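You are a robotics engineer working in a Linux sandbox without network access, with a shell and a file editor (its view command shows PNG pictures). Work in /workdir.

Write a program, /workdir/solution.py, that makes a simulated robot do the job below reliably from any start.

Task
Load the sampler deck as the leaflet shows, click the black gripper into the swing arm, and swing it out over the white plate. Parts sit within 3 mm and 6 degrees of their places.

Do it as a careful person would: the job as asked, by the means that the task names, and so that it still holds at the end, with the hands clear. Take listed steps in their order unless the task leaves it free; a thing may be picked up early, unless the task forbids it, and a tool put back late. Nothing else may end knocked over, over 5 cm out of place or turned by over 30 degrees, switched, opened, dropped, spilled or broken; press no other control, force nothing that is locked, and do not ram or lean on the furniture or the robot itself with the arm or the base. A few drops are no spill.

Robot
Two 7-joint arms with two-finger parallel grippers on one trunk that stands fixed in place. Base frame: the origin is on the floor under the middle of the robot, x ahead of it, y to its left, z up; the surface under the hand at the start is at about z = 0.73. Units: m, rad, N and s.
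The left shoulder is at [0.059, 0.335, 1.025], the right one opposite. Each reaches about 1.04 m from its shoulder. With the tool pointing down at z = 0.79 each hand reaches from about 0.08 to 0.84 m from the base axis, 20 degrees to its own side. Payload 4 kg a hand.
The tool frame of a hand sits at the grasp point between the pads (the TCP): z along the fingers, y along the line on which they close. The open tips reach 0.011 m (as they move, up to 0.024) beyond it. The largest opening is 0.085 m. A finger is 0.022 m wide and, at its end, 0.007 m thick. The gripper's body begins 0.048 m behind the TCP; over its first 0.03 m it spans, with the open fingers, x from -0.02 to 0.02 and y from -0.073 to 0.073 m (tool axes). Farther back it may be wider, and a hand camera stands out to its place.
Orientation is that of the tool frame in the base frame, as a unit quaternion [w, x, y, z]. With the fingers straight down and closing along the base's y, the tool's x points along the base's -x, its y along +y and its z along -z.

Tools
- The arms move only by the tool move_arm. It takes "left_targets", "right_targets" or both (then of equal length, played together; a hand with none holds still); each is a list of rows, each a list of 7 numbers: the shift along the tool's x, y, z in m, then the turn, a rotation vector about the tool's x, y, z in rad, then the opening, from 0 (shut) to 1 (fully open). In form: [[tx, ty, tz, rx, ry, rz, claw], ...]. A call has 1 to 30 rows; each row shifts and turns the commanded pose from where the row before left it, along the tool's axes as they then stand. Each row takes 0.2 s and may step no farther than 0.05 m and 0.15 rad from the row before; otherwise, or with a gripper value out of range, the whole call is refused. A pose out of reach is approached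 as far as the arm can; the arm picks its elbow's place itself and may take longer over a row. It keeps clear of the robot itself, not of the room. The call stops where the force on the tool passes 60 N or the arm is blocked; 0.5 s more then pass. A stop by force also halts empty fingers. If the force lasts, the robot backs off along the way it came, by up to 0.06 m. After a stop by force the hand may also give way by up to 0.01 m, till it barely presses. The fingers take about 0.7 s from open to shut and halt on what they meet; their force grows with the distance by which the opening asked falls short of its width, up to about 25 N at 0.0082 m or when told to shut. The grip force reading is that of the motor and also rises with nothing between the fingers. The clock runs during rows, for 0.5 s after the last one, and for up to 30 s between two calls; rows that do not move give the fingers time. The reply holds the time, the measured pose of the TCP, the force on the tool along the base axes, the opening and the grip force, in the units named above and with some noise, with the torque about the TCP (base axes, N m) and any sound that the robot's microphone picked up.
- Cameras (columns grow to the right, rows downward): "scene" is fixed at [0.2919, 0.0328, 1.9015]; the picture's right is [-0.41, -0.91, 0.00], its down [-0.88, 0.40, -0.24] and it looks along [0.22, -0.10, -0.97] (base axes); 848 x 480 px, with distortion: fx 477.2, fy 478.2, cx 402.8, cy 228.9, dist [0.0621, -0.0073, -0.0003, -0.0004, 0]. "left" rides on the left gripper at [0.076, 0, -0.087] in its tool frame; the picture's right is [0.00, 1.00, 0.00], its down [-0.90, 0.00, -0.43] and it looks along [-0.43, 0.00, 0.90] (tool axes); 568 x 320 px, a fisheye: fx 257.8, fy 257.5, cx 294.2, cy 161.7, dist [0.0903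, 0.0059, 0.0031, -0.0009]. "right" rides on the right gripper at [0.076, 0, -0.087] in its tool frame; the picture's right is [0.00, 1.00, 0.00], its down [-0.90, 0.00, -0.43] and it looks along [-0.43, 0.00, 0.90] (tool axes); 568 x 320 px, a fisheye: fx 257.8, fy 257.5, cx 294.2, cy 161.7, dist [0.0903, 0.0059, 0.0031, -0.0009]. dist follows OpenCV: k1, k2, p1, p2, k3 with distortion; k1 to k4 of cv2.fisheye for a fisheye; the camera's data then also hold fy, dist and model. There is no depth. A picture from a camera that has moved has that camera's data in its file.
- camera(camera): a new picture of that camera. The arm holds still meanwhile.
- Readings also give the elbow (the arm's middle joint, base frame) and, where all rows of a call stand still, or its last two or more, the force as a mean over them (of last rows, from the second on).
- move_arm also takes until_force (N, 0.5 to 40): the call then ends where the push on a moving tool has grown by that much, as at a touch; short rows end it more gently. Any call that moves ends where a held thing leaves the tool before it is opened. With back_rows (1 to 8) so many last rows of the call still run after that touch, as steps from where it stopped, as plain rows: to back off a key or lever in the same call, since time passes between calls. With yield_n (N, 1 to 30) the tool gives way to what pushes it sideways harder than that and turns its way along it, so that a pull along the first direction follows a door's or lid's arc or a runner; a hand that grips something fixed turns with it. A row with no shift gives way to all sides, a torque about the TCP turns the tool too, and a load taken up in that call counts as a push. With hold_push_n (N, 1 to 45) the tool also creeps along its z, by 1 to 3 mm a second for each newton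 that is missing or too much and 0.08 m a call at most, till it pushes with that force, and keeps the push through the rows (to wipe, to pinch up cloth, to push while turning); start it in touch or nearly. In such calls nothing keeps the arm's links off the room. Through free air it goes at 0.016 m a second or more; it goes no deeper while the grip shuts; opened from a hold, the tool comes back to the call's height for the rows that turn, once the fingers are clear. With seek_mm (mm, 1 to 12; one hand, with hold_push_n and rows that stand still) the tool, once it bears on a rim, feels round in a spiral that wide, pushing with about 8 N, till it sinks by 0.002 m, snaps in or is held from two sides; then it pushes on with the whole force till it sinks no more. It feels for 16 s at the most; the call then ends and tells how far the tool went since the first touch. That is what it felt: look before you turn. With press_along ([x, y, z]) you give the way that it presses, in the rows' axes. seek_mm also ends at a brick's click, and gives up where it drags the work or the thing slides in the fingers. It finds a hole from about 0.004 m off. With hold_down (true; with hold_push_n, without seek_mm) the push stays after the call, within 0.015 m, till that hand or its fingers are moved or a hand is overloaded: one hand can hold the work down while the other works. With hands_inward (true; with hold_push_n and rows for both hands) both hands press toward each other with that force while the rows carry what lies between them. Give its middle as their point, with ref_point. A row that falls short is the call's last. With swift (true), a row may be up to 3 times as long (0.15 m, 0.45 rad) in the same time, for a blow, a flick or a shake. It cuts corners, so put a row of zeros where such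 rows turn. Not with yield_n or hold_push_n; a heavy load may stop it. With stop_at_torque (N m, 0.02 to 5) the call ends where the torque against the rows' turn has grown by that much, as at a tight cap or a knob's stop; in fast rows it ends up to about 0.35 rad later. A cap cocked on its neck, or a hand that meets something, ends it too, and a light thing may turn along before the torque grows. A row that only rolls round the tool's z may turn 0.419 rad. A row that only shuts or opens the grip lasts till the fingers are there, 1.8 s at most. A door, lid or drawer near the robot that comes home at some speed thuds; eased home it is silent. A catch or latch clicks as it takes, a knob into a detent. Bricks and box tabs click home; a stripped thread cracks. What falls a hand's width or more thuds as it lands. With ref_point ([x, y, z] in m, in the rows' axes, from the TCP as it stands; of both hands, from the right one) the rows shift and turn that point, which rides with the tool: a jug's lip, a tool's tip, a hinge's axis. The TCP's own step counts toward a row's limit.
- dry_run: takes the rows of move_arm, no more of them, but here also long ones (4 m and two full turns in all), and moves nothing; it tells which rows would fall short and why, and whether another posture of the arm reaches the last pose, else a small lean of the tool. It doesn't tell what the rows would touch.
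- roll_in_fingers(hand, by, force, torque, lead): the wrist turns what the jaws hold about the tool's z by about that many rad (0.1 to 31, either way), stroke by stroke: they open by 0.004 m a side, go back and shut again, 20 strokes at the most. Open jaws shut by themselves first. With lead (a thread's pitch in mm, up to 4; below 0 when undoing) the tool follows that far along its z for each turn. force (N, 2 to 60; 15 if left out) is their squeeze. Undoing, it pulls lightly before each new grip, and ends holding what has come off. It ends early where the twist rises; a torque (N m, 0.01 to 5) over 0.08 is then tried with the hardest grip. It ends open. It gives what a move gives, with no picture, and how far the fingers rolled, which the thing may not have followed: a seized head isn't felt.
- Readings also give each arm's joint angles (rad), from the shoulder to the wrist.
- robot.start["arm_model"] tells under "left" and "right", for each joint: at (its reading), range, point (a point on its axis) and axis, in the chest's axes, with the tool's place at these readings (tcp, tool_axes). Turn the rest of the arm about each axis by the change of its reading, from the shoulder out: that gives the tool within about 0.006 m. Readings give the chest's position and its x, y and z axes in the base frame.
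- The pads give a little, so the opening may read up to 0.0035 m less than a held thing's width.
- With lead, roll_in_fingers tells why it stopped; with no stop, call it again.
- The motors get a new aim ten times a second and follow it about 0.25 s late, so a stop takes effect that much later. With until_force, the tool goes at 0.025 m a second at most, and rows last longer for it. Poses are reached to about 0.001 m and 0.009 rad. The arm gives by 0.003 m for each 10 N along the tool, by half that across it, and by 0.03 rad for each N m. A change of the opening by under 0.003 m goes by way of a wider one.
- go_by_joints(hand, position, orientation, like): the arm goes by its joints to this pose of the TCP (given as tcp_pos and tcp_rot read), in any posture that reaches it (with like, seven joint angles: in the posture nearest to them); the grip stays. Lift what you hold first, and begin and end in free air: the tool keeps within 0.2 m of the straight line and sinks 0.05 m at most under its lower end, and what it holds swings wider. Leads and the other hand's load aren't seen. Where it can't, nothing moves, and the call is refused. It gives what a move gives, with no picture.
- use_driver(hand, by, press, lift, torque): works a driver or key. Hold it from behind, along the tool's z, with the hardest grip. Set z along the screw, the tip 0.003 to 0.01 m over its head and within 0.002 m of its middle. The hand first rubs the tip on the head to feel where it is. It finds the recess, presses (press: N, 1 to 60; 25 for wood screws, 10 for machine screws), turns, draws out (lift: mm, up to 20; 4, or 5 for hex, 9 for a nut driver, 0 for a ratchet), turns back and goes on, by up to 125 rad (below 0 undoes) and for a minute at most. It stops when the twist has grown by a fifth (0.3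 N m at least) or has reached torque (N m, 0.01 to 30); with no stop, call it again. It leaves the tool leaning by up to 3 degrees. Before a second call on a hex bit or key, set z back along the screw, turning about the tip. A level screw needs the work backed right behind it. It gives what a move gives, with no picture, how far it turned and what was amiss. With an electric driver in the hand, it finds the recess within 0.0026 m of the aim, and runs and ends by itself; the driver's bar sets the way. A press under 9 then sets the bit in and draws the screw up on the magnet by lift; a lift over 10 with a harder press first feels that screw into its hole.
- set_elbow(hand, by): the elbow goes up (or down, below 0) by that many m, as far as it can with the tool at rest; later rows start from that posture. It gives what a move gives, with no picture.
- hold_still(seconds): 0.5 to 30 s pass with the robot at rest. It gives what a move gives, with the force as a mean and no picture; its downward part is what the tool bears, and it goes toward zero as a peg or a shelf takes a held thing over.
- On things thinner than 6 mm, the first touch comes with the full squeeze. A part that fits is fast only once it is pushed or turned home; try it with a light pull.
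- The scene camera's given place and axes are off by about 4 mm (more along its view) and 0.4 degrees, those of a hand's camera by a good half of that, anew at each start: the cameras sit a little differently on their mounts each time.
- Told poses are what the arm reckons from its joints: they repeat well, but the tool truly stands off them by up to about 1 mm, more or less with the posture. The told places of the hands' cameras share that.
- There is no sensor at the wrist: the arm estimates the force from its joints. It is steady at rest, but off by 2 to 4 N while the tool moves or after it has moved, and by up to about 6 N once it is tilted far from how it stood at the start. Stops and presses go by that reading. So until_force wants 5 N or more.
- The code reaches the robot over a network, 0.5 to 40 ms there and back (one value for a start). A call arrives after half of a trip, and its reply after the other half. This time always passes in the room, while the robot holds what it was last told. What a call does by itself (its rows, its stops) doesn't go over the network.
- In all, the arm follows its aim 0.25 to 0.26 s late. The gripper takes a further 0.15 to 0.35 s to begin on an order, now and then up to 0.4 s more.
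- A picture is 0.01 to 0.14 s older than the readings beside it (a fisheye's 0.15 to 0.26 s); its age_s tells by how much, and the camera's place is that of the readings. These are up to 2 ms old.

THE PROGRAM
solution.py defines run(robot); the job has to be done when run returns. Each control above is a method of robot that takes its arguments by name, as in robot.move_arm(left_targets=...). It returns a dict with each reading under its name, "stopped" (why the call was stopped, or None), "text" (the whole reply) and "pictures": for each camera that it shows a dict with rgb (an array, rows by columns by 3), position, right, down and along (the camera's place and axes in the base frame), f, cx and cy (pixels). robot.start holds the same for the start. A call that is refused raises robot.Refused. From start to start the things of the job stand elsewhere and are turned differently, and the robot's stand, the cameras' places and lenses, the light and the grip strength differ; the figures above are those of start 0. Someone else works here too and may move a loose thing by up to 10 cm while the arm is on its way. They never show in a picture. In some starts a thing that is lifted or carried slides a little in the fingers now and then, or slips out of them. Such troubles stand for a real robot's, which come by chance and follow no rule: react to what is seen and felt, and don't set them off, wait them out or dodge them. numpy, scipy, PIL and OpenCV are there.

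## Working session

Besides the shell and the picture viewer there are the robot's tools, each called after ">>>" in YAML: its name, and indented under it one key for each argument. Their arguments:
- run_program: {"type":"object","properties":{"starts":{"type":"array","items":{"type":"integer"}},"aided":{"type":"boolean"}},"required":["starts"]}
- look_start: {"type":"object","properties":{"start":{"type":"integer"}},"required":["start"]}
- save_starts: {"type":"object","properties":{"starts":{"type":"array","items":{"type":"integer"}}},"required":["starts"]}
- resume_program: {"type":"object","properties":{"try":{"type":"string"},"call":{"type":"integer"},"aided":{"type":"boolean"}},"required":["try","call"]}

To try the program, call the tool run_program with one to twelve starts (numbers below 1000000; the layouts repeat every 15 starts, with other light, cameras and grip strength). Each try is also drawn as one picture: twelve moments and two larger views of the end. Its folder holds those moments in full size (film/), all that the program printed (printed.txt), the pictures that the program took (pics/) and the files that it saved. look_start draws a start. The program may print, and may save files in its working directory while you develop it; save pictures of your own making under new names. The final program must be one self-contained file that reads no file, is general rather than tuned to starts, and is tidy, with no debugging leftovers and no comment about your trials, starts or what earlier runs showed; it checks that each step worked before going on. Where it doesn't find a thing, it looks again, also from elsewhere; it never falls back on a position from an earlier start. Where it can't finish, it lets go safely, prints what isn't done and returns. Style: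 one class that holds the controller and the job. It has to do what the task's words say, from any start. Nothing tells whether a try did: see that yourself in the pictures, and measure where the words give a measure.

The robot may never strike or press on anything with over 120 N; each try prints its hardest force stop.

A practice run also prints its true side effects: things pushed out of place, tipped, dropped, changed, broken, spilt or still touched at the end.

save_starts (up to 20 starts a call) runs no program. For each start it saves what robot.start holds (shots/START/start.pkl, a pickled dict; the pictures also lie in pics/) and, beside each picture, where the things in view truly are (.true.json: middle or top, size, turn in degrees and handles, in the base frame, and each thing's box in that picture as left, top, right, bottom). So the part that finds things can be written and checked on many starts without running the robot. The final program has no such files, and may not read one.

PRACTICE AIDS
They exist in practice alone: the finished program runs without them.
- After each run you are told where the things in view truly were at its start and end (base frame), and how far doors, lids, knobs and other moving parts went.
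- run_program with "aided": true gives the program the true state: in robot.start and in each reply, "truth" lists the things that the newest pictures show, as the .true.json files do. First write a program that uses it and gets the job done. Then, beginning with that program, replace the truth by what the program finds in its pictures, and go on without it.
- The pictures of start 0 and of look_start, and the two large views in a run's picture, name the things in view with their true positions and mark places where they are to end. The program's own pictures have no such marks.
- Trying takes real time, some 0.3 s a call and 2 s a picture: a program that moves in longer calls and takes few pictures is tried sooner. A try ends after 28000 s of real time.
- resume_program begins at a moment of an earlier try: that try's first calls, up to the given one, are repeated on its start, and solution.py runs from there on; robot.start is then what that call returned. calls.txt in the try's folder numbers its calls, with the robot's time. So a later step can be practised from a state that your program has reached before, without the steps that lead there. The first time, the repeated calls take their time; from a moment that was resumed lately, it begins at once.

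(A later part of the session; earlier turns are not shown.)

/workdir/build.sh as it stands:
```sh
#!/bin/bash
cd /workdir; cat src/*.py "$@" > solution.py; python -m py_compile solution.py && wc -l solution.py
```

>>> run_program:
  starts: [100,101,102,103,104,105,106,107,108,109,110,111]

```text
start 100: the program ran to its end; ended at 501 s after 263 calls; force stops 0; side effects: none; picture: runs/035_start100/film.png
truly, at the start (base frame, m): tip rack middle [0.5, 0.181, 0.757], turned 40.0 degrees; tube block middle [0.407, -0.03, 0.745], turned -2.0 degrees; blue trough middle [0.752, 0.263, 0.751], turned 89.0 degrees; orange trough middle [0.603, 0.103, 0.751], turned -178.0 degrees; assay plate middle [0.752, -0.493, 0.739], turned -105.0 degrees; plate cover middle [0.901, -0.474, 0.741], turned 10.0 degrees; dye vial middle [0.521, -0.49, 0.761], turned -151.0 degrees; waste cup middle [0.689, -0.39, 0.757], turned -14.0 degrees; red cryo tube middle [0.479, -0.062, 0.762], turned -52.0 degrees; yellow cryo tube middle [0.965, 0.161, 0.762], turned -171.0 degrees; green cryo tube middle [0.717, 0.204, 0.762], turned -75.0 degrees; purple cryo tube middle [0.759, 0.154, 0.762], turned 122.0 degrees; plate gripper middle [0.47, -0.143, 0.782], turned 105.0 degrees; swing arm middle [0.755, -0.3, 0.849], turned to 0.0 degrees (shut 0.0, open 90.0); blue fitting middle [0.461, 0.418, 0.736], turned 0.0 degrees; white fitting middle [0.387, 0.418, 0.736], turned 0.0 degrees
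truly, at the end (base frame, m): tip rack middle [0.645, -0.025, 0.769], turned 90.0 degrees; tube block middle [0.645, -0.094, 0.757], turned -90.0 degrees; blue trough middle [0.645, -0.15, 0.763], turned 90.0 degrees; orange trough middle [0.645, -0.202, 0.763], turned 90.0 degrees; assay plate middle [0.645, -0.275, 0.751], turned -90.0 degrees; plate cover middle [0.646, -0.275, 0.763], turned 90.0 degrees; dye vial middle [0.747, -0.119, 0.773], turned -120.0 degrees; waste cup middle [0.747, -0.035, 0.77], turned 31.0 degrees; red cryo tube middle [0.605, -0.093, 0.778], turned -112.0 degrees; yellow cryo tube middle [0.632, -0.093, 0.778], turned -156.0 degrees; green cryo tube middle [0.659, -0.093, 0.778], turned -75.0 degrees; purple cryo tube middle [0.686, -0.093, 0.778], turned 152.0 degrees; plate gripper middle [0.66, -0.275, 0.832], turned 0.0 degrees; yellow fitting middle [0.424, 0.43, 0.736], turned 0.0 degrees; red fitting middle [0.35, 0.43, 0.736], turned 0.0 degrees; white fitting middle [0.387, 0.418, 0.736], turned 0.0 degrees
truly, parts that move: swing arm turns from 0 (shut) to 90 (open) degrees: 0 at the start, 0 to 90 on the way, 90 at the end
Setback with the tip rack: it slipped out of the fingers.
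The deck is loaded and the gripper is swung out over the plate.

start 101: the program ran to its end; ended at 528 s after 265 calls; force stops 0; side effects: none; picture: runs/035_start101/film.png
truly, at the start (base frame, m): tip rack middle [0.623, 0.186, 0.757], turned -41.0 degrees; tube block middle [0.491, 0.152, 0.745], turned -87.0 degrees; blue trough middle [0.291, -0.05, 0.751], turned 1.0 degrees; orange trough middle [0.551, 0.321, 0.751], turned -99.0 degrees; assay plate middle [0.393, -0.173, 0.739], turned -6.0 degrees; plate cover middle [0.567, -0.372, 0.741], turned -96.0 degrees; dye vial middle [0.871, -0.453, 0.761], turned -68.0 degrees; waste cup middle [0.746, -0.532, 0.757], turned 160.0 degrees; red cryo tube middle [0.813, 0.17, 0.762], turned 152.0 degrees; yellow cryo tube middle [0.708, -0.101, 0.762], turned -106.0 degrees; green cryo tube middle [0.806, 0.248, 0.762], turned -3.0 degrees; purple cryo tube middle [0.714, -0.051, 0.762], turned -123.0 degrees; plate gripper middle [0.646, -0.46, 0.782], turned -94.0 degrees; swing arm middle [0.655, -0.25, 0.849], turned to 0.0 degrees (shut 0.0, open 90.0); roller middle [0.495, -0.551, 0.742], turned -90.0 degrees; roller middle [0.495, -0.593, 0.742], turned -90.0 degrees
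truly, at the end (base frame, m): tip rack middle [0.545, 0.025, 0.769], turned 90.0 degrees; tube block middle [0.545, -0.044, 0.757], turned -90.0 degrees; blue trough middle [0.545, -0.1, 0.763], turned -90.0 degrees; orange trough middle [0.545, -0.152, 0.763], turned 90.0 degrees; assay plate middle [0.545, -0.225, 0.751], turned -90.0 degrees; plate cover middle [0.545, -0.226, 0.763], turned -90.0 degrees; dye vial middle [0.647, -0.07, 0.773], turned -9.0 degrees; waste cup middle [0.647, 0.014, 0.77], turned -170.0 degrees; red cryo tube middle [0.504, -0.044, 0.778], turned 167.0 degrees; yellow cryo tube middle [0.532, -0.044, 0.778], turned -106.0 degrees; green cryo tube middle [0.559, -0.044, 0.778], turned -3.0 degrees; purple cryo tube middle [0.586, -0.043, 0.778], turned -48.0 degrees; plate gripper middle [0.56, -0.225, 0.832], turned 0.0 degrees; roller middle [0.495, -0.551, 0.742], turned -90.0 degrees; roller middle [0.495, -0.593, 0.742], turned -90.0 degrees; green fitting middle [0.398, 0.48, 0.736], turned 0.0 degrees
truly, parts that move: swing arm turns from 0 (shut) to 90 (open) degrees: 0 at the start, 0 to 90 on the way, 90 at the end
Setback with the orange trough: the grip has the wrong width.
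The deck is loaded and the gripper is swung out over the plate.

start 102: the program ran to its end; ended at 482 s after 262 calls; force stops 0; side effects: none; picture: runs/035_start102/film.png
truly, at the start (base frame, m): tip rack middle [0.37, 0.151, 0.757], turned 28.0 degrees; tube block middle [0.363, -0.05, 0.745], turned 38.0 degrees; blue trough middle [0.558, 0.055, 0.751], turned -93.0 degrees; orange trough middle [0.54, 0.221, 0.751], turned -108.0 degrees; assay plate middle [0.39, -0.263, 0.739], turned 110.0 degrees; plate cover middle [0.635, -0.412, 0.741], turned -97.0 degrees; dye vial middle [0.728, -0.292, 0.761], turned 32.0 degrees; waste cup middle [0.755, -0.524, 0.757], turned 32.0 degrees; red cryo tube middle [0.648, 0.221, 0.762], turned -179.0 degrees; yellow cryo tube middle [0.721, 0.269, 0.762], turned 141.0 degrees; green cryo tube middle [0.464, 0.111, 0.762], turned 174.0 degrees; purple cryo tube middle [0.681, 0.084, 0.762], turned 138.0 degrees; plate gripper middle [0.597, -0.518, 0.782], turned -139.0 degrees; swing arm middle [0.655, -0.3, 0.849], turned to 0.0 degrees (shut 0.0, open 90.0); roller middle [0.495, -0.601, 0.742], turned -90.0 degrees
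truly, at the end (base frame, m): tip rack middle [0.545, -0.025, 0.769], turned 90.0 degrees; tube block middle [0.545, -0.094, 0.757], turned 90.0 degrees; blue trough middle [0.545, -0.15, 0.763], turned -90.0 degrees; orange trough middle [0.545, -0.202, 0.763], turned -90.0 degrees; assay plate middle [0.545, -0.275, 0.751], turned -90.0 degrees; plate cover middle [0.546, -0.275, 0.763], turned -90.0 degrees; dye vial middle [0.648, -0.12, 0.773], turned 77.0 degrees; waste cup middle [0.647, -0.035, 0.77], turned 91.0 degrees; red cryo tube middle [0.505, -0.094, 0.778], turned -149.0 degrees; yellow cryo tube middle [0.532, -0.094, 0.778], turned 141.0 degrees; green cryo tube middle [0.559, -0.093, 0.778], turned 70.0 degrees; purple cryo tube middle [0.587, -0.094, 0.778], turned 78.0 degrees; plate gripper middle [0.56, -0.275, 0.832], turned 0.0 degrees; roller middle [0.495, -0.601, 0.742], turned -90.0 degrees; roller middle [0.495, -0.643, 0.742], turned -90.0 degrees; green fitting middle [0.398, 0.43, 0.736], turned 0.0 degrees
truly, parts that move: swing arm turns from 0 (shut) to 90 (open) degrees: 0 at the start, 0 to 90 on the way, 90 at the end
The deck is loaded and the gripper is swung out over the plate.

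start 103: the program ran to its end; ended at 631 s after 319 calls; force stops 0; side effects: none; picture: runs/035_start103/film.png
truly, at the start (base frame, m): tip rack middle [0.417, 0.267, 0.757], turned -141.0 degrees; tube block middle [0.373, -0.079, 0.745], turned -36.0 degrees; blue trough middle [0.392, 0.14, 0.751], turned 125.0 degrees; orange trough middle [0.742, 0.365, 0.751], turned 57.0 degrees; assay plate middle [0.387, -0.344, 0.739], turned 100.0 degrees; plate cover middle [0.568, -0.385, 0.741], turned -107.0 degrees; dye vial middle [0.552, -0.294, 0.761], turned -40.0 degrees; waste cup middle [0.835, -0.378, 0.757], turned -91.0 degrees; red cryo tube middle [0.594, 0.242, 0.762], turned 149.0 degrees; yellow cryo tube middle [0.545, 0.279, 0.762], turned 96.0 degrees; green cryo tube middle [0.55, 0.169, 0.762], turned 162.0 degrees; purple cryo tube middle [0.856, 0.217, 0.762], turned -124.0 degrees; plate gripper middle [0.46, -0.211, 0.782], turned 49.0 degrees; swing arm middle [0.655, -0.2, 0.849], turned to 0.0 degrees (shut 0.0, open 90.0); cryo tube stand middle [0.74, 0.225, 0.742], turned -90.0 degrees
truly, at the end (base frame, m): tip rack middle [0.545, 0.075, 0.769], turned 90.0 degrees; tube block middle [0.545, 0.006, 0.757], turned -90.0 degrees; blue trough middle [0.545, -0.05, 0.763], turned -90.0 degrees; orange trough middle [0.545, -0.102, 0.763], turned 90.0 degrees; assay plate middle [0.545, -0.175, 0.751], turned -90.0 degrees; plate cover middle [0.546, -0.175, 0.763], turned -90.0 degrees; dye vial middle [0.647, -0.02, 0.773], turned 25.0 degrees; waste cup middle [0.647, 0.065, 0.77], turned -92.0 degrees; red cryo tube middle [0.505, 0.006, 0.778], turned -76.0 degrees; yellow cryo tube middle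 [0.532, 0.006, 0.778], turned -159.0 degrees; green cryo tube middle [0.558, 0.007, 0.778], turned -93.0 degrees; purple cryo tube middle [0.586, 0.007, 0.778], turned 146.0 degrees; plate gripper middle [0.56, -0.175, 0.832], turned 0.0 degrees; green fitting middle [0.398, 0.53, 0.736], turned 0.0 degrees; roller middle [0.495, -0.543, 0.742], turned -90.0 degrees; roller middle [0.495, -0.585, 0.742], turned -90.0 degrees
truly, parts that move: swing arm turns from 0 (shut) to 90 (open) degrees: 0 at the start, 0 to 90 on the way, 90 at the end
Setback with the orange trough: the fingers met something.
Setback with the tip rack: the hand did not get through.
Setback with the tip rack: the hand did not get through.
The deck is loaded and the gripper is swung out over the plate.

start 104: the program ran to its end; ended at 487 s after 255 calls; force stops 0; side effects: none; picture: runs/035_start104/film.png
truly, at the start (base frame, m): tip rack middle [0.543, 0.124, 0.757], turned 95.0 degrees; tube block middle [0.373, 0.007, 0.745], turned -169.0 degrees; blue trough middle [0.633, 0.287, 0.751], turned -122.0 degrees; orange trough middle [0.363, 0.232, 0.751], turned 74.0 degrees; assay plate middle [0.527, -0.501, 0.739], turned -137.0 degrees; plate cover middle [0.591, -0.39, 0.741], turned -86.0 degrees; dye vial middle [0.717, -0.314, 0.761], turned 160.0 degrees; waste cup middle [0.715, -0.496, 0.757], turned -168.0 degrees; red cryo tube middle [0.3, 0.031, 0.762], turned 140.0 degrees; yellow cryo tube middle [0.629, 0.15, 0.762], turned 3.0 degrees; green cryo tube middle [0.516, 0.222, 0.762], turned 167.0 degrees; purple cryo tube middle [0.439, -0.06, 0.762], turned -172.0 degrees; plate gripper middle [0.383, -0.147, 0.782], turned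 109.0 degrees; swing arm middle [0.655, -0.3, 0.849], turned to 0.0 degrees (shut 0.0, open 90.0); cryo tube stand middle [0.74, 0.125, 0.742], turned -90.0 degrees; green fitting middle [0.398, 0.43, 0.736], turned 0.0 degrees
truly, at the end (base frame, m): tip rack middle [0.545, -0.025, 0.769], turned 90.0 degrees; tube block middle [0.545, -0.094, 0.757], turned 90.0 degrees; blue trough middle [0.545, -0.15, 0.763], turned -90.0 degrees; orange trough middle [0.545, -0.202, 0.763], turned -90.0 degrees; assay plate middle [0.545, -0.275, 0.751], turned -90.0 degrees; plate cover middle [0.545, -0.276, 0.763], turned -90.0 degrees; dye vial middle [0.647, -0.12, 0.773], turned 145.0 degrees; waste cup middle [0.647, -0.035, 0.77], turned -153.0 degrees; red cryo tube middle [0.505, -0.095, 0.778], turned -130.0 degrees; yellow cryo tube middle [0.532, -0.094, 0.778], turned 139.0 degrees; green cryo tube middle [0.559, -0.094, 0.778], turned 167.0 degrees; purple cryo tube middle [0.586, -0.095, 0.778], turned -52.0 degrees; plate gripper middle [0.56, -0.275, 0.832], turned 0.0 degrees; roller middle [0.495, -0.601, 0.742], turned -90.0 degrees; roller middle [0.495, -0.643, 0.742], turned -90.0 degrees; green fitting middle [0.398, 0.43, 0.736], turned 0.0 degrees
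truly, parts that move: swing arm turns from 0 (shut) to 90 (open) degrees: 0 at the start, 0 to 90 on the way, 90 at the end
The deck is loaded and the gripper is swung out over the plate.

start 105: the program ran to its end; ended at 493 s after 265 calls; force stops 0; side effects: none; picture: runs/035_start105/film.png
truly, at the start (base frame, m): tip rack middle [0.479, 0.198, 0.757], turned 39.0 degrees; tube block middle [0.406, -0.036, 0.745], turned -43.0 degrees; blue trough middle [0.559, 0.398, 0.751], turned -135.0 degrees; orange trough middle [0.64, 0.258, 0.751], turned -64.0 degrees; assay plate middle [0.498, -0.441, 0.739], turned -98.0 degrees; plate cover middle [0.681, -0.322, 0.741], turned -118.0 degrees; dye vial middle [0.721, -0.433, 0.761], turned 23.0 degrees; waste cup middle [0.928, -0.39, 0.757], turned 35.0 degrees; red cryo tube middle [0.885, 0.189, 0.762], turned 45.0 degrees; yellow cryo tube middle [0.837, 0.199, 0.762], turned 163.0 degrees; green cryo tube middle [0.629, 0.152, 0.762], turned -175.0 degrees; purple cryo tube middle [0.669, 0.18, 0.762], turned 117.0 degrees; plate gripper middle [0.463, -0.205, 0.782], turned 50.0 degrees; swing arm middle [0.705, -0.2, 0.849], turned to 0.0 degrees (shut 0.0, open 90.0)
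truly, at the end (base frame, m): tip rack middle [0.595, 0.075, 0.769], turned 90.0 degrees; tube block middle [0.595, 0.006, 0.757], turned 90.0 degrees; blue trough middle [0.595, -0.05, 0.763], turned 90.0 degrees; orange trough middle [0.595, -0.102, 0.763], turned -90.0 degrees; assay plate middle [0.595, -0.175, 0.751], turned -90.0 degrees; plate cover middle [0.595, -0.174, 0.763], turned -90.0 degrees; dye vial middle [0.698, -0.02, 0.773], turned 68.0 degrees; waste cup middle [0.698, 0.065, 0.77], turned 20.0 degrees; red cryo tube middle [0.553, 0.006, 0.778], turned 60.0 degrees; yellow cryo tube middle [0.581, 0.006, 0.778], turned 177.0 degrees; green cryo tube middle [0.608, 0.006, 0.778], turned -145.0 degrees; purple cryo tube middle [0.635, 0.006, 0.778], turned 12.0 degrees; plate gripper middle [0.61, -0.175, 0.832], turned 0.0 degrees; yellow fitting middle [0.374, 0.53, 0.736], turned 0.0 degrees; green fitting middle [0.448, 0.53, 0.736], turned 0.0 degrees; white fitting middle [0.337, 0.518, 0.736], turned 0.0 degrees
truly, parts that move: swing arm turns from 0 (shut) to 90 (open) degrees: 0 at the start, 0 to 90 on the way, 90 at the end
The deck is loaded and the gripper is swung out over the plate.

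start 106: the program ran to its end; ended at 527 s after 262 calls; force stops 0; side effects: none; picture: runs/035_start106/film.png
truly, at the start (base frame, m): tip rack middle [0.568, 0.345, 0.757], turned -164.0 degrees; tube block middle [0.638, 0.2, 0.745], turned 90.0 degrees; blue trough middle [0.66, 0.336, 0.751], turned -174.0 degrees; orange trough middle [0.391, 0.046, 0.751], turned 6.0 degrees; assay plate middle [0.667, -0.288, 0.739], turned -89.0 degrees; plate cover middle [0.428, -0.356, 0.741], turned 142.0 degrees; dye vial middle [0.445, -0.114, 0.761], turned 0.0 degrees; waste cup middle [0.785, -0.314, 0.757], turned -101.0 degrees; red cryo tube middle [0.732, 0.382, 0.762], turned 159.0 degrees; yellow cryo tube middle [0.829, 0.223, 0.762], turned -14.0 degrees; green cryo tube middle [0.716, -0.073, 0.762], turned 163.0 degrees; purple cryo tube middle [0.716, 0.091, 0.762], turned -14.0 degrees; plate gripper middle [0.349, -0.14, 0.782], turned -140.0 degrees; swing arm middle [0.655, -0.15, 0.849], turned to 0.0 degrees (shut 0.0, open 90.0); roller middle [0.495, -0.451, 0.742], turned -90.0 degrees; roller middle [0.495, -0.493, 0.742], turned -90.0 degrees
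truly, at the end (base frame, m): tip rack middle [0.545, 0.125, 0.769], turned -90.0 degrees; tube block middle [0.545, 0.056, 0.757], turned 90.0 degrees; blue trough middle [0.545, 0.0, 0.763], turned -90.0 degrees; orange trough middle [0.545, -0.052, 0.763], turned 90.0 degrees; assay plate middle [0.545, -0.125, 0.751], turned -90.0 degrees; plate cover middle [0.545, -0.126, 0.763], turned -90.0 degrees; dye vial middle [0.647, 0.03, 0.773], turned 120.0 degrees; waste cup middle [0.647, 0.115, 0.77], turned -86.0 degrees; red cryo tube middle [0.505, 0.056, 0.778], turned 159.0 degrees; yellow cryo tube middle [0.532, 0.056, 0.778], turned 31.0 degrees; green cryo tube middle [0.558, 0.056, 0.778], turned 163.0 degrees; purple cryo tube middle [0.586, 0.055, 0.778], turned -105.0 degrees; plate gripper middle [0.56, -0.125, 0.832], turned 0.0 degrees; green fitting middle [0.398, 0.58, 0.736], turned 0.0 degrees; blue fitting middle [0.361, 0.568, 0.736], turned 0.0 degrees; roller middle [0.495, -0.535, 0.742], turned -90.0 degrees
truly, parts that move: swing arm turns from 0 (shut) to 90 (open) degrees: 0 at the start, 0 to 90 on the way, 90 at the end
Setback with the plate cover: the grip has the wrong width.
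The deck is loaded and the gripper is swung out over the plate.

start 107: the program ran to its end; ended at 494 s after 252 calls; force stops 0; side effects: none; picture: runs/035_start107/film.png
truly, at the start (base frame, m): tip rack middle [0.372, -0.025, 0.757], turned -58.0 degrees; tube block middle [0.45, 0.284, 0.745], turned -14.0 degrees; blue trough middle [0.624, 0.201, 0.751], turned 94.0 degrees; orange trough middle [0.359, 0.107, 0.751], turned 99.0 degrees; assay plate middle [0.569, -0.402, 0.739], turned -155.0 degrees; plate cover middle [0.718, -0.366, 0.741], turned 117.0 degrees; dye vial middle [0.601, -0.27, 0.761], turned -124.0 degrees; waste cup middle [0.878, -0.356, 0.757], turned -150.0 degrees; red cryo tube middle [0.619, 0.264, 0.762], turned -170.0 degrees; yellow cryo tube middle [0.669, 0.288, 0.762], turned 115.0 degrees; green cryo tube middle [0.797, 0.356, 0.762], turned -89.0 degrees; purple cryo tube middle [0.447, 0.149, 0.762], turned 66.0 degrees; plate gripper middle [0.468, -0.243, 0.782], turned -142.0 degrees; swing arm middle [0.655, -0.2, 0.849], turned to 0.0 degrees (shut 0.0, open 90.0); roller middle [0.495, -0.501, 0.742], turned -90.0 degrees; deck leaflet middle [0.844, -0.068, 0.863], turned -90.0 degrees
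truly, at the end (base frame, m): tip rack middle [0.545, 0.075, 0.769], turned 90.0 degrees; tube block middle [0.545, 0.006, 0.757], turned 90.0 degrees; blue trough middle [0.545, -0.049, 0.763], turned -90.0 degrees; orange trough middle [0.545, -0.102, 0.763], turned 90.0 degrees; assay plate middle [0.545, -0.174, 0.751], turned -90.0 degrees; plate cover middle [0.546, -0.174, 0.763], turned 90.0 degrees; dye vial middle [0.647, -0.02, 0.773], turned -124.0 degrees; waste cup middle [0.646, 0.065, 0.77], turned -165.0 degrees; red cryo tube middle [0.505, 0.006, 0.778], turned -169.0 degrees; yellow cryo tube middle [0.531, 0.006, 0.778], turned 114.0 degrees; green cryo tube middle [0.559, 0.006, 0.778], turned -89.0 degrees; purple cryo tube middle [0.586, 0.006, 0.778], turned 80.0 degrees; plate gripper middle [0.56, -0.175, 0.832], turned 0.0 degrees; green fitting middle [0.398, 0.53, 0.736], turned 0.0 degrees; roller middle [0.495, -0.543, 0.742], turned -90.0 degrees; roller middle [0.495, -0.585, 0.742], turned -90.0 degrees
truly, parts that move: swing arm turns from 0 (shut) to 90 (open) degrees: 0 at the start, 0 to 90 on the way, 90 at the end
The deck is loaded and the gripper is swung out over the plate.

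start 108: the program ran to its end; ended at 504 s after 257 calls; force stops 0; side effects: none; picture: runs/035_start108/film.png
truly, at the start (base frame, m): tip rack middle [0.593, 0.283, 0.757], turned 85.0 degrees; tube block middle [0.651, 0.162, 0.745], turned 85.0 degrees; blue trough middle [0.429, 0.201, 0.751], turned 178.0 degrees; orange trough middle [0.699, 0.284, 0.751], turned -148.0 degrees; assay plate middle [0.632, -0.296, 0.739], turned -106.0 degrees; plate cover middle [0.822, -0.362, 0.741], turned -64.0 degrees; dye vial middle [0.645, -0.416, 0.761], turned -13.0 degrees; waste cup middle [0.836, -0.457, 0.757], turned 95.0 degrees; red cryo tube middle [0.457, 0.339, 0.762], turned 52.0 degrees; yellow cryo tube middle [0.93, 0.173, 0.762], turned -180.0 degrees; green cryo tube middle [0.435, 0.094, 0.762], turned 50.0 degrees; purple cryo tube middle [0.51, 0.319, 0.762], turned 100.0 degrees; plate gripper middle [0.428, -0.054, 0.782], turned -101.0 degrees; swing arm middle [0.705, -0.2, 0.849], turned to 0.0 degrees (shut 0.0, open 90.0)
truly, at the end (base frame, m): tip rack middle [0.595, 0.075, 0.769], turned 90.0 degrees; tube block middle [0.595, 0.006, 0.757], turned 90.0 degrees; blue trough middle [0.595, -0.05, 0.763], turned -90.0 degrees; orange trough middle [0.595, -0.102, 0.763], turned 90.0 degrees; assay plate middle [0.595, -0.175, 0.751], turned -90.0 degrees; plate cover middle [0.595, -0.175, 0.763], turned -90.0 degrees; dye vial middle [0.697, -0.019, 0.773], turned 17.0 degrees; waste cup middle [0.697, 0.065, 0.77], turned 140.0 degrees; red cryo tube middle [0.555, 0.007, 0.778], turned 169.0 degrees; yellow cryo tube middle [0.582, 0.006, 0.778], turned 150.0 degrees; green cryo tube middle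 [0.609, 0.006, 0.778], turned 170.0 degrees; purple cryo tube middle [0.636, 0.005, 0.778], turned 39.0 degrees; plate gripper middle [0.61, -0.175, 0.832], turned 0.0 degrees; blue fitting middle [0.411, 0.518, 0.736], turned 0.0 degrees; yellow fitting middle [0.374, 0.53, 0.736], turned 0.0 degrees; green fitting middle [0.448, 0.53, 0.736], turned 0.0 degrees
truly, parts that move: swing arm turns from 0 (shut) to 90 (open) degrees: 0 at the start, 0 to 90 on the way, 90 at the end
The deck is loaded and the gripper is swung out over the plate.

start 109: the program ran to its end; ended at 504 s after 257 calls; force stops 0; side effects: none; picture: runs/035_start109/film.png
truly, at the start (base frame, m): tip rack middle [0.595, 0.398, 0.757], turned 5.0 degrees; tube block middle [0.439, 0.052, 0.745], turned 104.0 degrees; blue trough middle [0.762, 0.142, 0.751], turned -171.0 degrees; orange trough middle [0.451, 0.257, 0.751], turned -169.0 degrees; assay plate middle [0.723, -0.374, 0.739], turned -148.0 degrees; plate cover middle [0.672, -0.257, 0.741], turned -85.0 degrees; dye vial middle [0.597, -0.333, 0.761], turned 6.0 degrees; waste cup middle [0.831, -0.305, 0.757], turned 79.0 degrees; red cryo tube middle [0.64, 0.207, 0.762], turned -97.0 degrees; yellow cryo tube middle [0.722, 0.388, 0.762], turned 88.0 degrees; green cryo tube middle [0.669, 0.333, 0.762], turned -142.0 degrees; purple cryo tube middle [0.882, 0.226, 0.762], turned -64.0 degrees; plate gripper middle [0.494, -0.353, 0.782], turned -146.0 degrees; swing arm middle [0.705, -0.15, 0.849], turned to 0.0 degrees (shut 0.0, open 90.0); cryo tube stand middle [0.79, 0.275, 0.742], turned -90.0 degrees
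truly, at the end (base frame, m): tip rack middle [0.595, 0.125, 0.769], turned 90.0 degrees; tube block middle [0.595, 0.056, 0.757], turned -90.0 degrees; blue trough middle [0.595, 0.0, 0.763], turned -90.0 degrees; orange trough middle [0.595, -0.052, 0.763], turned -90.0 degrees; assay plate middle [0.595, -0.124, 0.751], turned -90.0 degrees; plate cover middle [0.595, -0.124, 0.763], turned -90.0 degrees; dye vial middle [0.697, 0.031, 0.773], turned -9.0 degrees; waste cup middle [0.696, 0.115, 0.77], turned 110.0 degrees; red cryo tube middle [0.555, 0.056, 0.778], turned 8.0 degrees; yellow cryo tube middle [0.581, 0.056, 0.778], turned -137.0 degrees; green cryo tube middle [0.608, 0.056, 0.778], turned -112.0 degrees; purple cryo tube middle [0.636, 0.056, 0.778], turned -138.0 degrees; plate gripper middle [0.61, -0.125, 0.832], turned 0.0 degrees; blue fitting middle [0.411, 0.568, 0.736], turned 0.0 degrees; yellow fitting middle [0.374, 0.58, 0.736], turned 0.0 degrees; green fitting middle [0.448, 0.58, 0.736], turned 0.0 degrees
truly, parts that move: swing arm turns from 0 (shut) to 90 (open) degrees: 0 at the start, 0 to 90 on the way, 90 at the end
Setback with the waste cup: it is not where it was.
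The deck is loaded and the gripper is swung out over the plate.

start 110: the program ran to its end; ended at 496 s after 255 calls; force stops 0; side effects: none; picture: runs/035_start110/film.png
truly, at the start (base frame, m): tip rack middle [0.329, 0.205, 0.757], turned -30.0 degrees; tube block middle [0.557, 0.385, 0.745], turned 80.0 degrees; blue trough middle [0.646, 0.537, 0.751], turned -68.0 degrees; orange trough middle [0.669, 0.384, 0.751], turned -32.0 degrees; assay plate middle [0.85, -0.167, 0.739], turned 113.0 degrees; plate cover middle [0.55, -0.149, 0.741], turned -70.0 degrees; dye vial middle [0.799, -0.274, 0.761], turned 116.0 degrees; waste cup middle [0.674, -0.073, 0.757], turned -152.0 degrees; red cryo tube middle [0.796, 0.442, 0.762], turned 164.0 degrees; yellow cryo tube middle [0.714, 0.247, 0.762], turned -15.0 degrees; green cryo tube middle [0.722, 0.081, 0.762], turned 169.0 degrees; purple cryo tube middle [0.791, 0.574, 0.762], turned -152.0 degrees; plate gripper middle [0.346, 0.085, 0.782], turned 137.0 degrees; swing arm middle [0.655, 0.0, 0.849], turned to 0.0 degrees (shut 0.0, open 90.0); cryo tube stand middle [0.74, 0.425, 0.742], turned -90.0 degrees; roller middle [0.495, -0.301, 0.742], turned -90.0 degrees
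truly, at the end (base frame, m): tip rack middle [0.545, 0.275, 0.769], turned 90.0 degrees; tube block middle [0.545, 0.206, 0.757], turned 90.0 degrees; blue trough middle [0.545, 0.15, 0.763], turned -90.0 degrees; orange trough middle [0.545, 0.098, 0.763], turned 90.0 degrees; assay plate middle [0.545, 0.025, 0.751], turned 90.0 degrees; plate cover middle [0.546, 0.026, 0.763], turned 90.0 degrees; dye vial middle [0.648, 0.18, 0.773], turned -169.0 degrees; waste cup middle [0.647, 0.265, 0.77], turned 148.0 degrees; red cryo tube middle [0.504, 0.207, 0.778], turned 149.0 degrees; yellow cryo tube middle [0.531, 0.206, 0.778], turned 30.0 degrees; green cryo tube middle [0.559, 0.206, 0.778], turned 169.0 degrees; purple cryo tube middle [0.586, 0.206, 0.778], turned -122.0 degrees; plate gripper middle [0.56, 0.025, 0.832], turned 0.0 degrees; rotor disc middle [0.525, -0.66, 0.739], turned -90.0 degrees; blue fitting middle [0.361, 0.718, 0.736], turned 0.0 degrees; green fitting middle [0.398, 0.73, 0.736], turned 0.0 degrees
truly, parts that move: swing arm turns from 0 (shut) to 90 (open) degrees: 0 at the start, 0 to 90 on the way, 90 at the end
The deck is loaded and the gripper is swung out over the plate.

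start 111: the program ran to its end; ended at 456 s after 240 calls; force stops 0; side effects: none; picture: runs/035_start111/film.png
truly, at the start (base frame, m): tip rack middle [0.403, 0.0, 0.757], turned 79.0 degrees; tube block middle [0.41, 0.23, 0.745], turned 6.0 degrees; blue trough middle [0.434, 0.093, 0.751], turned 121.0 degrees; orange trough middle [0.633, 0.258, 0.751], turned -83.0 degrees; assay plate middle [0.652, -0.386, 0.739], turned -109.0 degrees; plate cover middle [0.652, -0.237, 0.741], turned -85.0 degrees; dye vial middle [0.653, -0.309, 0.761], turned 12.0 degrees; waste cup middle [0.804, -0.403, 0.757], turned 176.0 degrees; red cryo tube middle [0.721, 0.342, 0.762], turned -141.0 degrees; yellow cryo tube middle [0.532, 0.276, 0.762], turned -15.0 degrees; green cryo tube middle [0.867, 0.154, 0.762], turned 20.0 degrees; purple cryo tube middle [0.666, 0.175, 0.762], turned 116.0 degrees; plate gripper middle [0.403, -0.19, 0.782], turned 55.0 degrees; swing arm middle [0.705, -0.15, 0.849], turned to 0.0 degrees (shut 0.0, open 90.0)
truly, at the end (base frame, m): tip rack middle [0.595, 0.125, 0.769], turned 90.0 degrees; tube block middle [0.595, 0.056, 0.757], turned 90.0 degrees; blue trough middle [0.595, 0.0, 0.763], turned -90.0 degrees; orange trough middle [0.595, -0.052, 0.763], turned -90.0 degrees; assay plate middle [0.595, -0.125, 0.751], turned -90.0 degrees; plate cover middle [0.595, -0.124, 0.763], turned -90.0 degrees; dye vial middle [0.698, 0.03, 0.773], turned -48.0 degrees; waste cup middle [0.697, 0.115, 0.77], turned -140.0 degrees; red cryo tube middle [0.555, 0.056, 0.778], turned -141.0 degrees; yellow cryo tube middle [0.581, 0.056, 0.778], turned 74.0 degrees; green cryo tube middle [0.608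, 0.057, 0.778], turned 36.0 degrees; purple cryo tube middle [0.635, 0.056, 0.778], turned -78.0 degrees; plate gripper middle [0.61, -0.125, 0.832], turned 0.0 degrees; blue fitting middle [0.411, 0.568, 0.736], turned 0.0 degrees; green fitting middle [0.448, 0.58, 0.736], turned 0.0 degrees; yellow fitting middle [0.374, 0.58, 0.736], turned 0.0 degrees
truly, parts that move: swing arm turns from 0 (shut) to 90 (open) degrees: 0 at the start, 0 to 90 on the way, 90 at the end
The deck is loaded and the gripper is swung out over the plate.
```

```bash
cd /workdir && ls runs/035_start103 runs/035_start103/film && ls runs/035_start103/pics | head -8 && head -c 1500 runs/035_start103/calls.txt; grep -n -i "stop\|short\|block" runs/035_start103/calls.txt | cut -c1-260 | head -30
```

```text
runs/035_start103:
calls.txt
film
film.png
pics
printed.txt
solution.py

runs/035_start103/film:
00_0s.png
01_28s.png
02_72s.png
03_97s.png
04_123s.png
05_159s.png
06_191s.png
07_243s.png
08_326s.png
09_413s.png
10_524s.png
11_631s.png
000_left.json
000_left.png
000_right.json
000_right.png
000_scene.json
000_scene.png
004_left.json
004_left.png
1 6.9 s move_arm
2 9.6 s move_arm
3 9.6 s camera
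4 9.6 s camera
5 16.0 s move_arm
6 16.0 s camera
7 16.0 s camera
8 19.9 s move_arm
9 19.9 s camera
10 20.0 s camera
11 21.9 s move_arm
12 21.9 s camera
13 21.9 s camera
14 23.8 s move_arm
15 23.9 s camera
16 23.9 s camera
17 26.2 s move_arm
18 26.2 s camera
19 26.2 s camera
20 28.1 s move_arm
21 28.1 s camera
22 28.2 s camera
23 30.1 s move_arm
24 30.1 s camera
25 30.1 s camera
26 48.4 s move_arm
27 51.8 s move_arm
28 51.8 s camera
29 52.7 s move_arm
30 55.4 s move_arm
31 58.0 s move_arm
32 58.0 s camera
33 58.9 s move_arm
34 66.1 s move_arm
35 66.1 s camera
36 67.3 s move_arm
37 69.2 s move_arm
38 71.5 s move_arm
39 73.6 s move_arm
40 73.6 s camera
41 78.4 s move_arm
42 78.4 s camera
43 79.4 s move_arm
44 82.1 s move_arm
45 84.4 s move_arm
46 84.5 s camera
47 85.4 s move_arm
48 89.3 s move_arm
49 89.3 s camera
50 90.5 s move_arm
51 92.4 s move_arm
52 94.7 s move_arm
53 96.8 s move_arm
54 96.8 s camera
55 100.1 s move_arm
56 100.2 s camera
57 101.1 s move_arm
58 104.0 s move_arm
59 106.3 s move_arm
60 106.3 s camera
61 107.2 s move_arm
62 110.6 s move_arm
63 110.6 s camera
64 112.0 s move_arm
65 113.9 s move_arm
66 116.4 s move_arm
67 118.5 s move_arm
68 118.5 s camera
69 123.4 s move_arm
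70 129.1 s move_arm
71 129.1 s camera
72 130.1 s move_arm
73 132.8 s move_arm
74 135.3 s move_arm
75 135.3 s camera
76 136.3 s move_arm
77 142.4 s move_arm
78 142.4 s camera
79 143.8 s move_arm
80 146.0 s move_arm
81 148.1 s move_arm
82 150.2 
```

View /workdir/runs/035_start103/film.png

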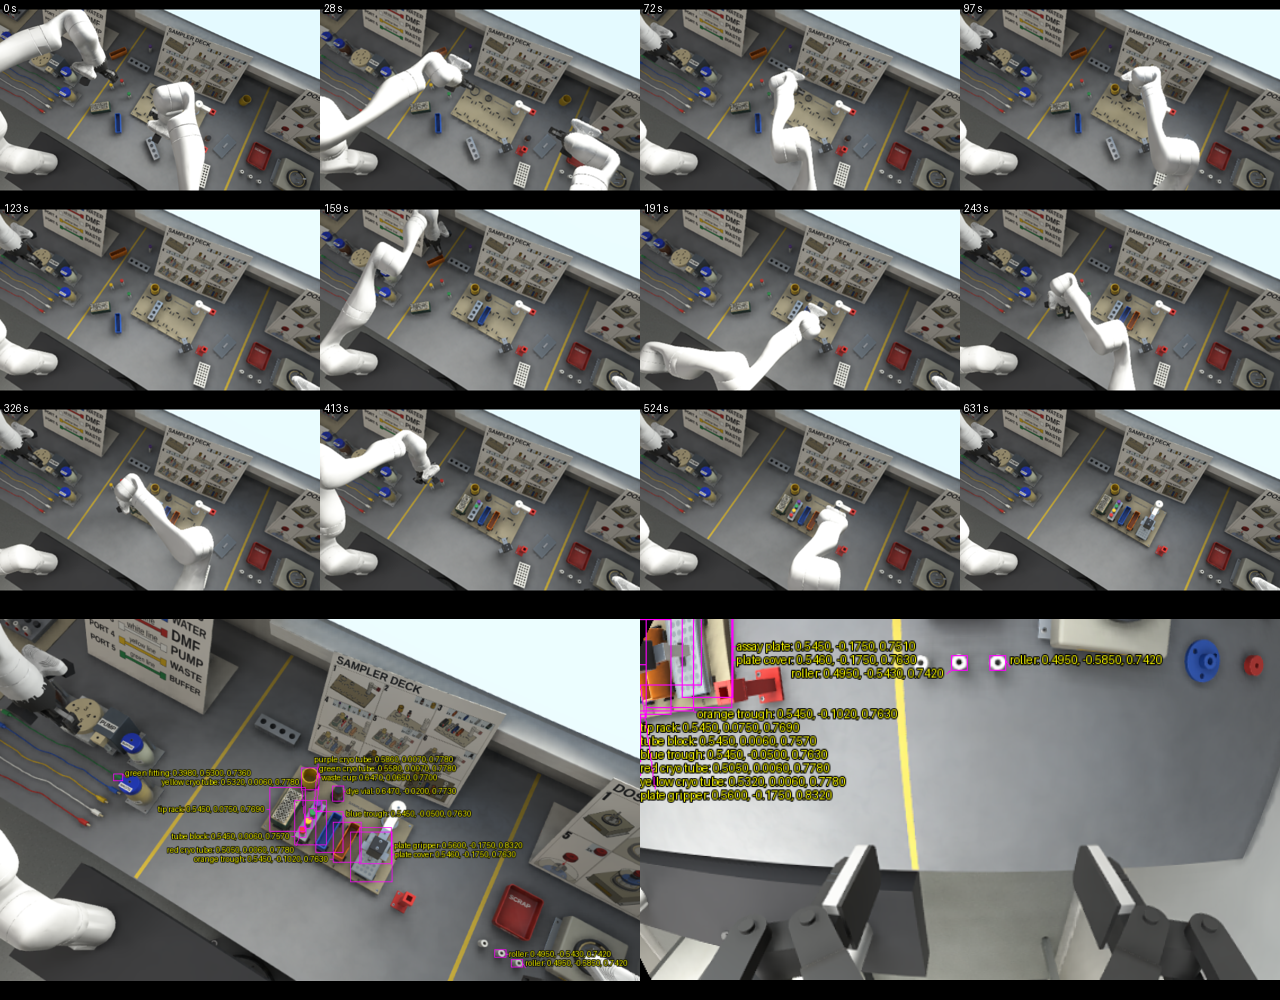

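```bash
cd /workdir && cat > dev/sheet.py <<'EOF'
import sys,glob,cv2,numpy as np,os
# sheet.py RUN a b [cols]  : pictures of calls a..b
run,a,b=sys.argv[1],int(sys.argv[2]),int(sys.argv[3]); cols=int(sys.argv[4]) if len(sys.argv)>4 else 3
fs=[f for f in sorted(glob.glob(f'runs/{run}/pics/*.png')) if a<=int(os.path.basename(f).split('_')[0])<=b]
ims=[]
for f in fs:
    im=cv2.resize(cv2.imread(f),(568,320)); cv2.putText(im,os.path.basename(f),(4,16),0,0.55,(0,255,255),2); ims.append(im)
while len(ims)%cols: ims.append(np.zeros_like(ims[0]))
cv2.imwrite('v/a.png',np.vstack([np.hstack(ims[i:i+cols]) for i in range(0,len(ims),cols)])); print(len(fs))
EOF
sed -n 84,160p runs/035_start103/calls.txt | tr '\n' ';'; ls runs/035_start103/pics/*.png | xargs -n1 basename | tr '\n' ' '
```

```text
84 154.5 s move_arm;85 154.5 s camera;86 155.5 s move_arm;87 157.8 s move_arm;88 159.2 s move_arm;89 161.1 s move_arm;90 163.2 s move_arm;91 165.9 s move_arm;92 165.9 s camera;93 169.2 s move_arm;94 169.2 s camera;95 172.6 s move_arm;96 172.6 s camera;97 178.8 s move_arm;98 178.8 s camera;99 179.8 s move_arm;100 182.7 s move_arm;101 185.2 s move_arm;102 185.2 s camera;103 186.2 s move_arm;104 191.3 s move_arm;105 191.3 s camera;106 192.5 s move_arm;107 194.4 s move_arm;108 196.8 s move_arm;109 198.9 s move_arm;110 198.9 s camera;111 200.9 s set_elbow;112 204.8 s move_arm;113 204.8 s camera;114 206.0 s move_arm;115 208.9 s move_arm;116 211.2 s move_arm;117 211.2 s camera;118 212.1 s move_arm;119 214.4 s move_arm;120 216.7 s move_arm;121 218.8 s move_arm;122 221.7 s move_arm;123 221.7 s camera;124 225.1 s move_arm;125 225.1 s camera;126 228.4 s move_arm;127 228.4 s camera;128 233.2 s move_arm;129 239.3 s move_arm;130 239.3 s camera;131 240.3 s move_arm;132 243.0 s move_arm;133 245.5 s move_arm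;134 245.5 s camera;135 246.4 s move_arm;136 248.6 s move_arm;137 251.2 s move_arm;138 253.2 s move_arm;139 257.2 s move_arm;140 260.5 s move_arm;141 260.5 s camera;142 263.9 s move_arm;143 263.9 s camera;144 267.2 s move_arm;145 267.2 s camera;146 272.2 s move_arm;147 276.1 s move_arm;148 276.1 s camera;149 276.1 s camera;150 278.0 s move_arm;151 278.0 s camera;152 278.0 s camera;153 280.0 s move_arm;154 280.0 s camera;155 280.0 s camera;156 282.3 s move_arm;157 282.3 s camera;158 282.3 s camera;159 284.3 s move_arm;160 284.3 s camera;000_left.png 000_right.png 000_scene.png 004_left.png 005_right.png 008_left.png 009_right.png 011_left.png 012_right.png 015_left.png 016_right.png 018_left.png 019_right.png 021_left.png 022_right.png 025_left.png 026_right.png 028_left.png 029_right.png 033_right.png 038_right.png 042_right.png 048_right.png 051_right.png 056_right.png 059_right.png 066_right.png 068_right.png 073_right.png 077_right.png 083_right.png 087_left.png 092_left.png 096_left.png 102_left.png 104_left.png 112_left.png 115_left.png 117_left.png 120_left.png 124_left.png 128_left.png 133_left.png 137_left.png 141_left.png 148_left.png 150_left.png 153_left.png 156_right.png 161_right.png 169_left.png 171_left.png 173_left.png 177_left.png 178_right.png 180_left.png 181_right.png 183_left.png 184_right.png 186_left.png 187_right.png 189_left.png 190_right.png 192_left.png 193_right.png 197_right.png 201_right.png 206_right.png 211_right.png 216_left.png 220_left.png 224_left.png 229_left.png 232_left.png 237_left.png 240_left.png 245_left.png 248_left.png 252_left.png 255_left.png 261_left.png 263_left.png 267_left.png 270_left.png 276_left.png 279_right.png 283_right.png 288_right.png 293_right.png 296_right.png 300_right.png 304_right.png 310_right.png 312_right.png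 314_right.png 316_right.png 318_right.png 323_right.png 326_right.png 330_right.png 335_right.png 340_right.png 342_right.png 344_right.png 346_right.png 348_right.png 356_right.png 358_right.png 360_right.png 
```

```bash
cd /workdir && cp solution.py dev/final_035.py && rm -rf dev/src_035 && cp -r src dev/src_035 && ./build.sh dev/hooks.py
```

```text
1921 solution.py
```

>>> run_program:
  starts: [103,101,106]
  aided: true

```text
start 103: the program ran to its end; ended at 559 s after 297 calls; force stops 0; side effects: none; picture: runs/036_start103/film.png
truly, at the start (base frame, m): tip rack middle [0.417, 0.267, 0.757], turned -141.0 degrees; tube block middle [0.373, -0.079, 0.745], turned -36.0 degrees; blue trough middle [0.392, 0.14, 0.751], turned 125.0 degrees; orange trough middle [0.742, 0.365, 0.751], turned 57.0 degrees; assay plate middle [0.387, -0.344, 0.739], turned 100.0 degrees; plate cover middle [0.568, -0.385, 0.741], turned -107.0 degrees; dye vial middle [0.552, -0.294, 0.761], turned -40.0 degrees; waste cup middle [0.835, -0.378, 0.757], turned -91.0 degrees; red cryo tube middle [0.594, 0.242, 0.762], turned 149.0 degrees; yellow cryo tube middle [0.545, 0.279, 0.762], turned 96.0 degrees; green cryo tube middle [0.55, 0.169, 0.762], turned 162.0 degrees; purple cryo tube middle [0.856, 0.217, 0.762], turned -124.0 degrees; plate gripper middle [0.46, -0.211, 0.782], turned 49.0 degrees; swing arm middle [0.655, -0.2, 0.849], turned to 0.0 degrees (shut 0.0, open 90.0); cryo tube stand middle [0.74, 0.225, 0.742], turned -90.0 degrees
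truly, at the end (base frame, m): tip rack middle [0.545, 0.075, 0.769], turned -90.0 degrees; tube block middle [0.545, 0.007, 0.757], turned -90.0 degrees; blue trough middle [0.545, -0.05, 0.763], turned -90.0 degrees; orange trough middle [0.545, -0.102, 0.763], turned 90.0 degrees; assay plate middle [0.545, -0.174, 0.751], turned -90.0 degrees; plate cover middle [0.544, -0.174, 0.763], turned 90.0 degrees; dye vial middle [0.647, -0.019, 0.773], turned 5.0 degrees; waste cup middle [0.647, 0.065, 0.77], turned -91.0 degrees; red cryo tube middle [0.504, 0.006, 0.778], turned -102.0 degrees; yellow cryo tube middle [0.532, 0.007, 0.778], turned 170.0 degrees; green cryo tube middle [0.559, 0.006, 0.778], turned -168.0 degrees; purple cryo tube middle [0.585, 0.007, 0.778], turned 145.0 degrees; plate gripper middle [0.56, -0.175, 0.832], turned 0.0 degrees; green fitting middle [0.398, 0.53, 0.736], turned 0.0 degrees; blue fitting middle [0.361, 0.518, 0.736], turned 0.0 degrees; roller middle [0.495, -0.543, 0.742], turned -90.0 degrees
truly, parts that move: swing arm turns from 0 (shut) to 90 (open) degrees: 0 at the start, 0 to 90 on the way, 90 at the end
Setback with the plate cover: it jams.
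The deck is loaded and the gripper is swung out over the plate.

start 101: the program ran to its end; ended at 518 s after 267 calls; force stops 0; side effects: none; picture: runs/036_start101/film.png
truly, at the start (base frame, m): tip rack middle [0.623, 0.186, 0.757], turned -41.0 degrees; tube block middle [0.491, 0.152, 0.745], turned -87.0 degrees; blue trough middle [0.291, -0.05, 0.751], turned 1.0 degrees; orange trough middle [0.551, 0.321, 0.751], turned -99.0 degrees; assay plate middle [0.393, -0.173, 0.739], turned -6.0 degrees; plate cover middle [0.567, -0.372, 0.741], turned -96.0 degrees; dye vial middle [0.871, -0.453, 0.761], turned -68.0 degrees; waste cup middle [0.746, -0.532, 0.757], turned 160.0 degrees; red cryo tube middle [0.813, 0.17, 0.762], turned 152.0 degrees; yellow cryo tube middle [0.708, -0.101, 0.762], turned -106.0 degrees; green cryo tube middle [0.806, 0.248, 0.762], turned -3.0 degrees; purple cryo tube middle [0.714, -0.051, 0.762], turned -123.0 degrees; plate gripper middle [0.646, -0.46, 0.782], turned -94.0 degrees; swing arm middle [0.655, -0.25, 0.849], turned to 0.0 degrees (shut 0.0, open 90.0); roller middle [0.495, -0.551, 0.742], turned -90.0 degrees; roller middle [0.495, -0.593, 0.742], turned -90.0 degrees
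truly, at the end (base frame, m): tip rack middle [0.545, 0.025, 0.769], turned -90.0 degrees; tube block middle [0.545, -0.044, 0.757], turned -90.0 degrees; blue trough middle [0.545, -0.1, 0.763], turned -90.0 degrees; orange trough middle [0.545, -0.151, 0.763], turned -90.0 degrees; assay plate middle [0.545, -0.225, 0.751], turned -90.0 degrees; plate cover middle [0.546, -0.225, 0.763], turned -90.0 degrees; dye vial middle [0.647, -0.07, 0.773], turned -8.0 degrees; waste cup middle [0.647, 0.015, 0.77], turned -170.0 degrees; red cryo tube middle [0.505, -0.044, 0.778], turned 167.0 degrees; yellow cryo tube middle [0.532, -0.043, 0.778], turned -121.0 degrees; green cryo tube middle [0.56, -0.044, 0.778], turned 13.0 degrees; purple cryo tube middle [0.585, -0.043, 0.778], turned -108.0 degrees; plate gripper middle [0.56, -0.225, 0.832], turned 1.0 degrees; roller middle [0.495, -0.551, 0.742], turned -90.0 degrees; roller middle [0.495, -0.593, 0.742], turned -90.0 degrees; green fitting middle [0.398, 0.48, 0.736], turned 0.0 degrees
truly, parts that move: swing arm turns from 0 (shut) to 90 (open) degrees: 0 at the start, 0 to 90 on the way, 90 at the end
Setback with the tip rack: it is not where it was.
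The deck is loaded and the gripper is swung out over the plate.

start 106: the program ran to its end; ended at 490 s after 251 calls; force stops 0; side effects: none; picture: runs/036_start106/film.png
truly, at the start (base frame, m): tip rack middle [0.568, 0.345, 0.757], turned -164.0 degrees; tube block middle [0.638, 0.2, 0.745], turned 90.0 degrees; blue trough middle [0.66, 0.336, 0.751], turned -174.0 degrees; orange trough middle [0.391, 0.046, 0.751], turned 6.0 degrees; assay plate middle [0.667, -0.288, 0.739], turned -89.0 degrees; plate cover middle [0.428, -0.356, 0.741], turned 142.0 degrees; dye vial middle [0.445, -0.114, 0.761], turned 0.0 degrees; waste cup middle [0.785, -0.314, 0.757], turned -101.0 degrees; red cryo tube middle [0.732, 0.382, 0.762], turned 159.0 degrees; yellow cryo tube middle [0.829, 0.223, 0.762], turned -14.0 degrees; green cryo tube middle [0.716, -0.073, 0.762], turned 163.0 degrees; purple cryo tube middle [0.716, 0.091, 0.762], turned -14.0 degrees; plate gripper middle [0.349, -0.14, 0.782], turned -140.0 degrees; swing arm middle [0.655, -0.15, 0.849], turned to 0.0 degrees (shut 0.0, open 90.0); roller middle [0.495, -0.451, 0.742], turned -90.0 degrees; roller middle [0.495, -0.493, 0.742], turned -90.0 degrees
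truly, at the end (base frame, m): tip rack middle [0.545, 0.125, 0.769], turned -90.0 degrees; tube block middle [0.545, 0.056, 0.757], turned 90.0 degrees; blue trough middle [0.545, 0.0, 0.763], turned -90.0 degrees; orange trough middle [0.545, -0.052, 0.763], turned 90.0 degrees; assay plate middle [0.545, -0.125, 0.751], turned -90.0 degrees; plate cover middle [0.546, -0.125, 0.763], turned -90.0 degrees; dye vial middle [0.646, 0.03, 0.773], turned -136.0 degrees; waste cup middle [0.647, 0.115, 0.77], turned -100.0 degrees; red cryo tube middle [0.505, 0.056, 0.778], turned 159.0 degrees; yellow cryo tube middle [0.531, 0.056, 0.778], turned 32.0 degrees; green cryo tube middle [0.558, 0.056, 0.778], turned 163.0 degrees; purple cryo tube middle [0.586, 0.057, 0.778], turned -90.0 degrees; plate gripper middle [0.56, -0.125, 0.832], turned 0.0 degrees; green fitting middle [0.398, 0.58, 0.736], turned 0.0 degrees; blue fitting middle [0.361, 0.568, 0.736], turned 0.0 degrees; roller middle [0.495, -0.535, 0.742], turned -90.0 degrees
truly, parts that move: swing arm turns from 0 (shut) to 90 (open) degrees: 0 at the start, 0 to 90 on the way, 90 at the end
The deck is loaded and the gripper is swung out over the plate.
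```

```bash
cd /workdir && python dev/sheet.py 035_start103 92 173 4; sed -n 160,200p runs/035_start103/calls.txt | tr '\n' ';'
```

```text
21
160 284.3 s camera;161 284.3 s camera;162 286.2 s move_arm;163 286.2 s camera;164 286.2 s camera;165 307.0 s move_arm;166 311.5 s move_arm;167 311.5 s camera;168 312.6 s move_arm;169 315.3 s move_arm;170 317.8 s move_arm;171 317.8 s camera;172 318.8 s move_arm;173 325.8 s move_arm;174 328.1 s move_arm;175 328.1 s camera;176 329.4 s move_arm;177 331.3 s move_arm;178 333.6 s move_arm;179 335.8 s move_arm;180 335.8 s camera;181 339.0 s set_elbow;182 345.1 s move_arm;183 349.9 s move_arm;184 349.9 s camera;185 350.9 s move_arm;186 353.8 s move_arm;187 356.3 s move_arm;188 356.3 s camera;189 357.3 s move_arm;190 363.5 s move_arm;191 363.5 s camera;192 364.8 s move_arm;193 368.5 s move_arm;194 371.2 s move_arm;195 373.4 s move_arm;196 373.4 s camera;197 378.4 s set_elbow;198 381.4 s move_arm;199 381.4 s camera;200 382.4 s move_arm;
```

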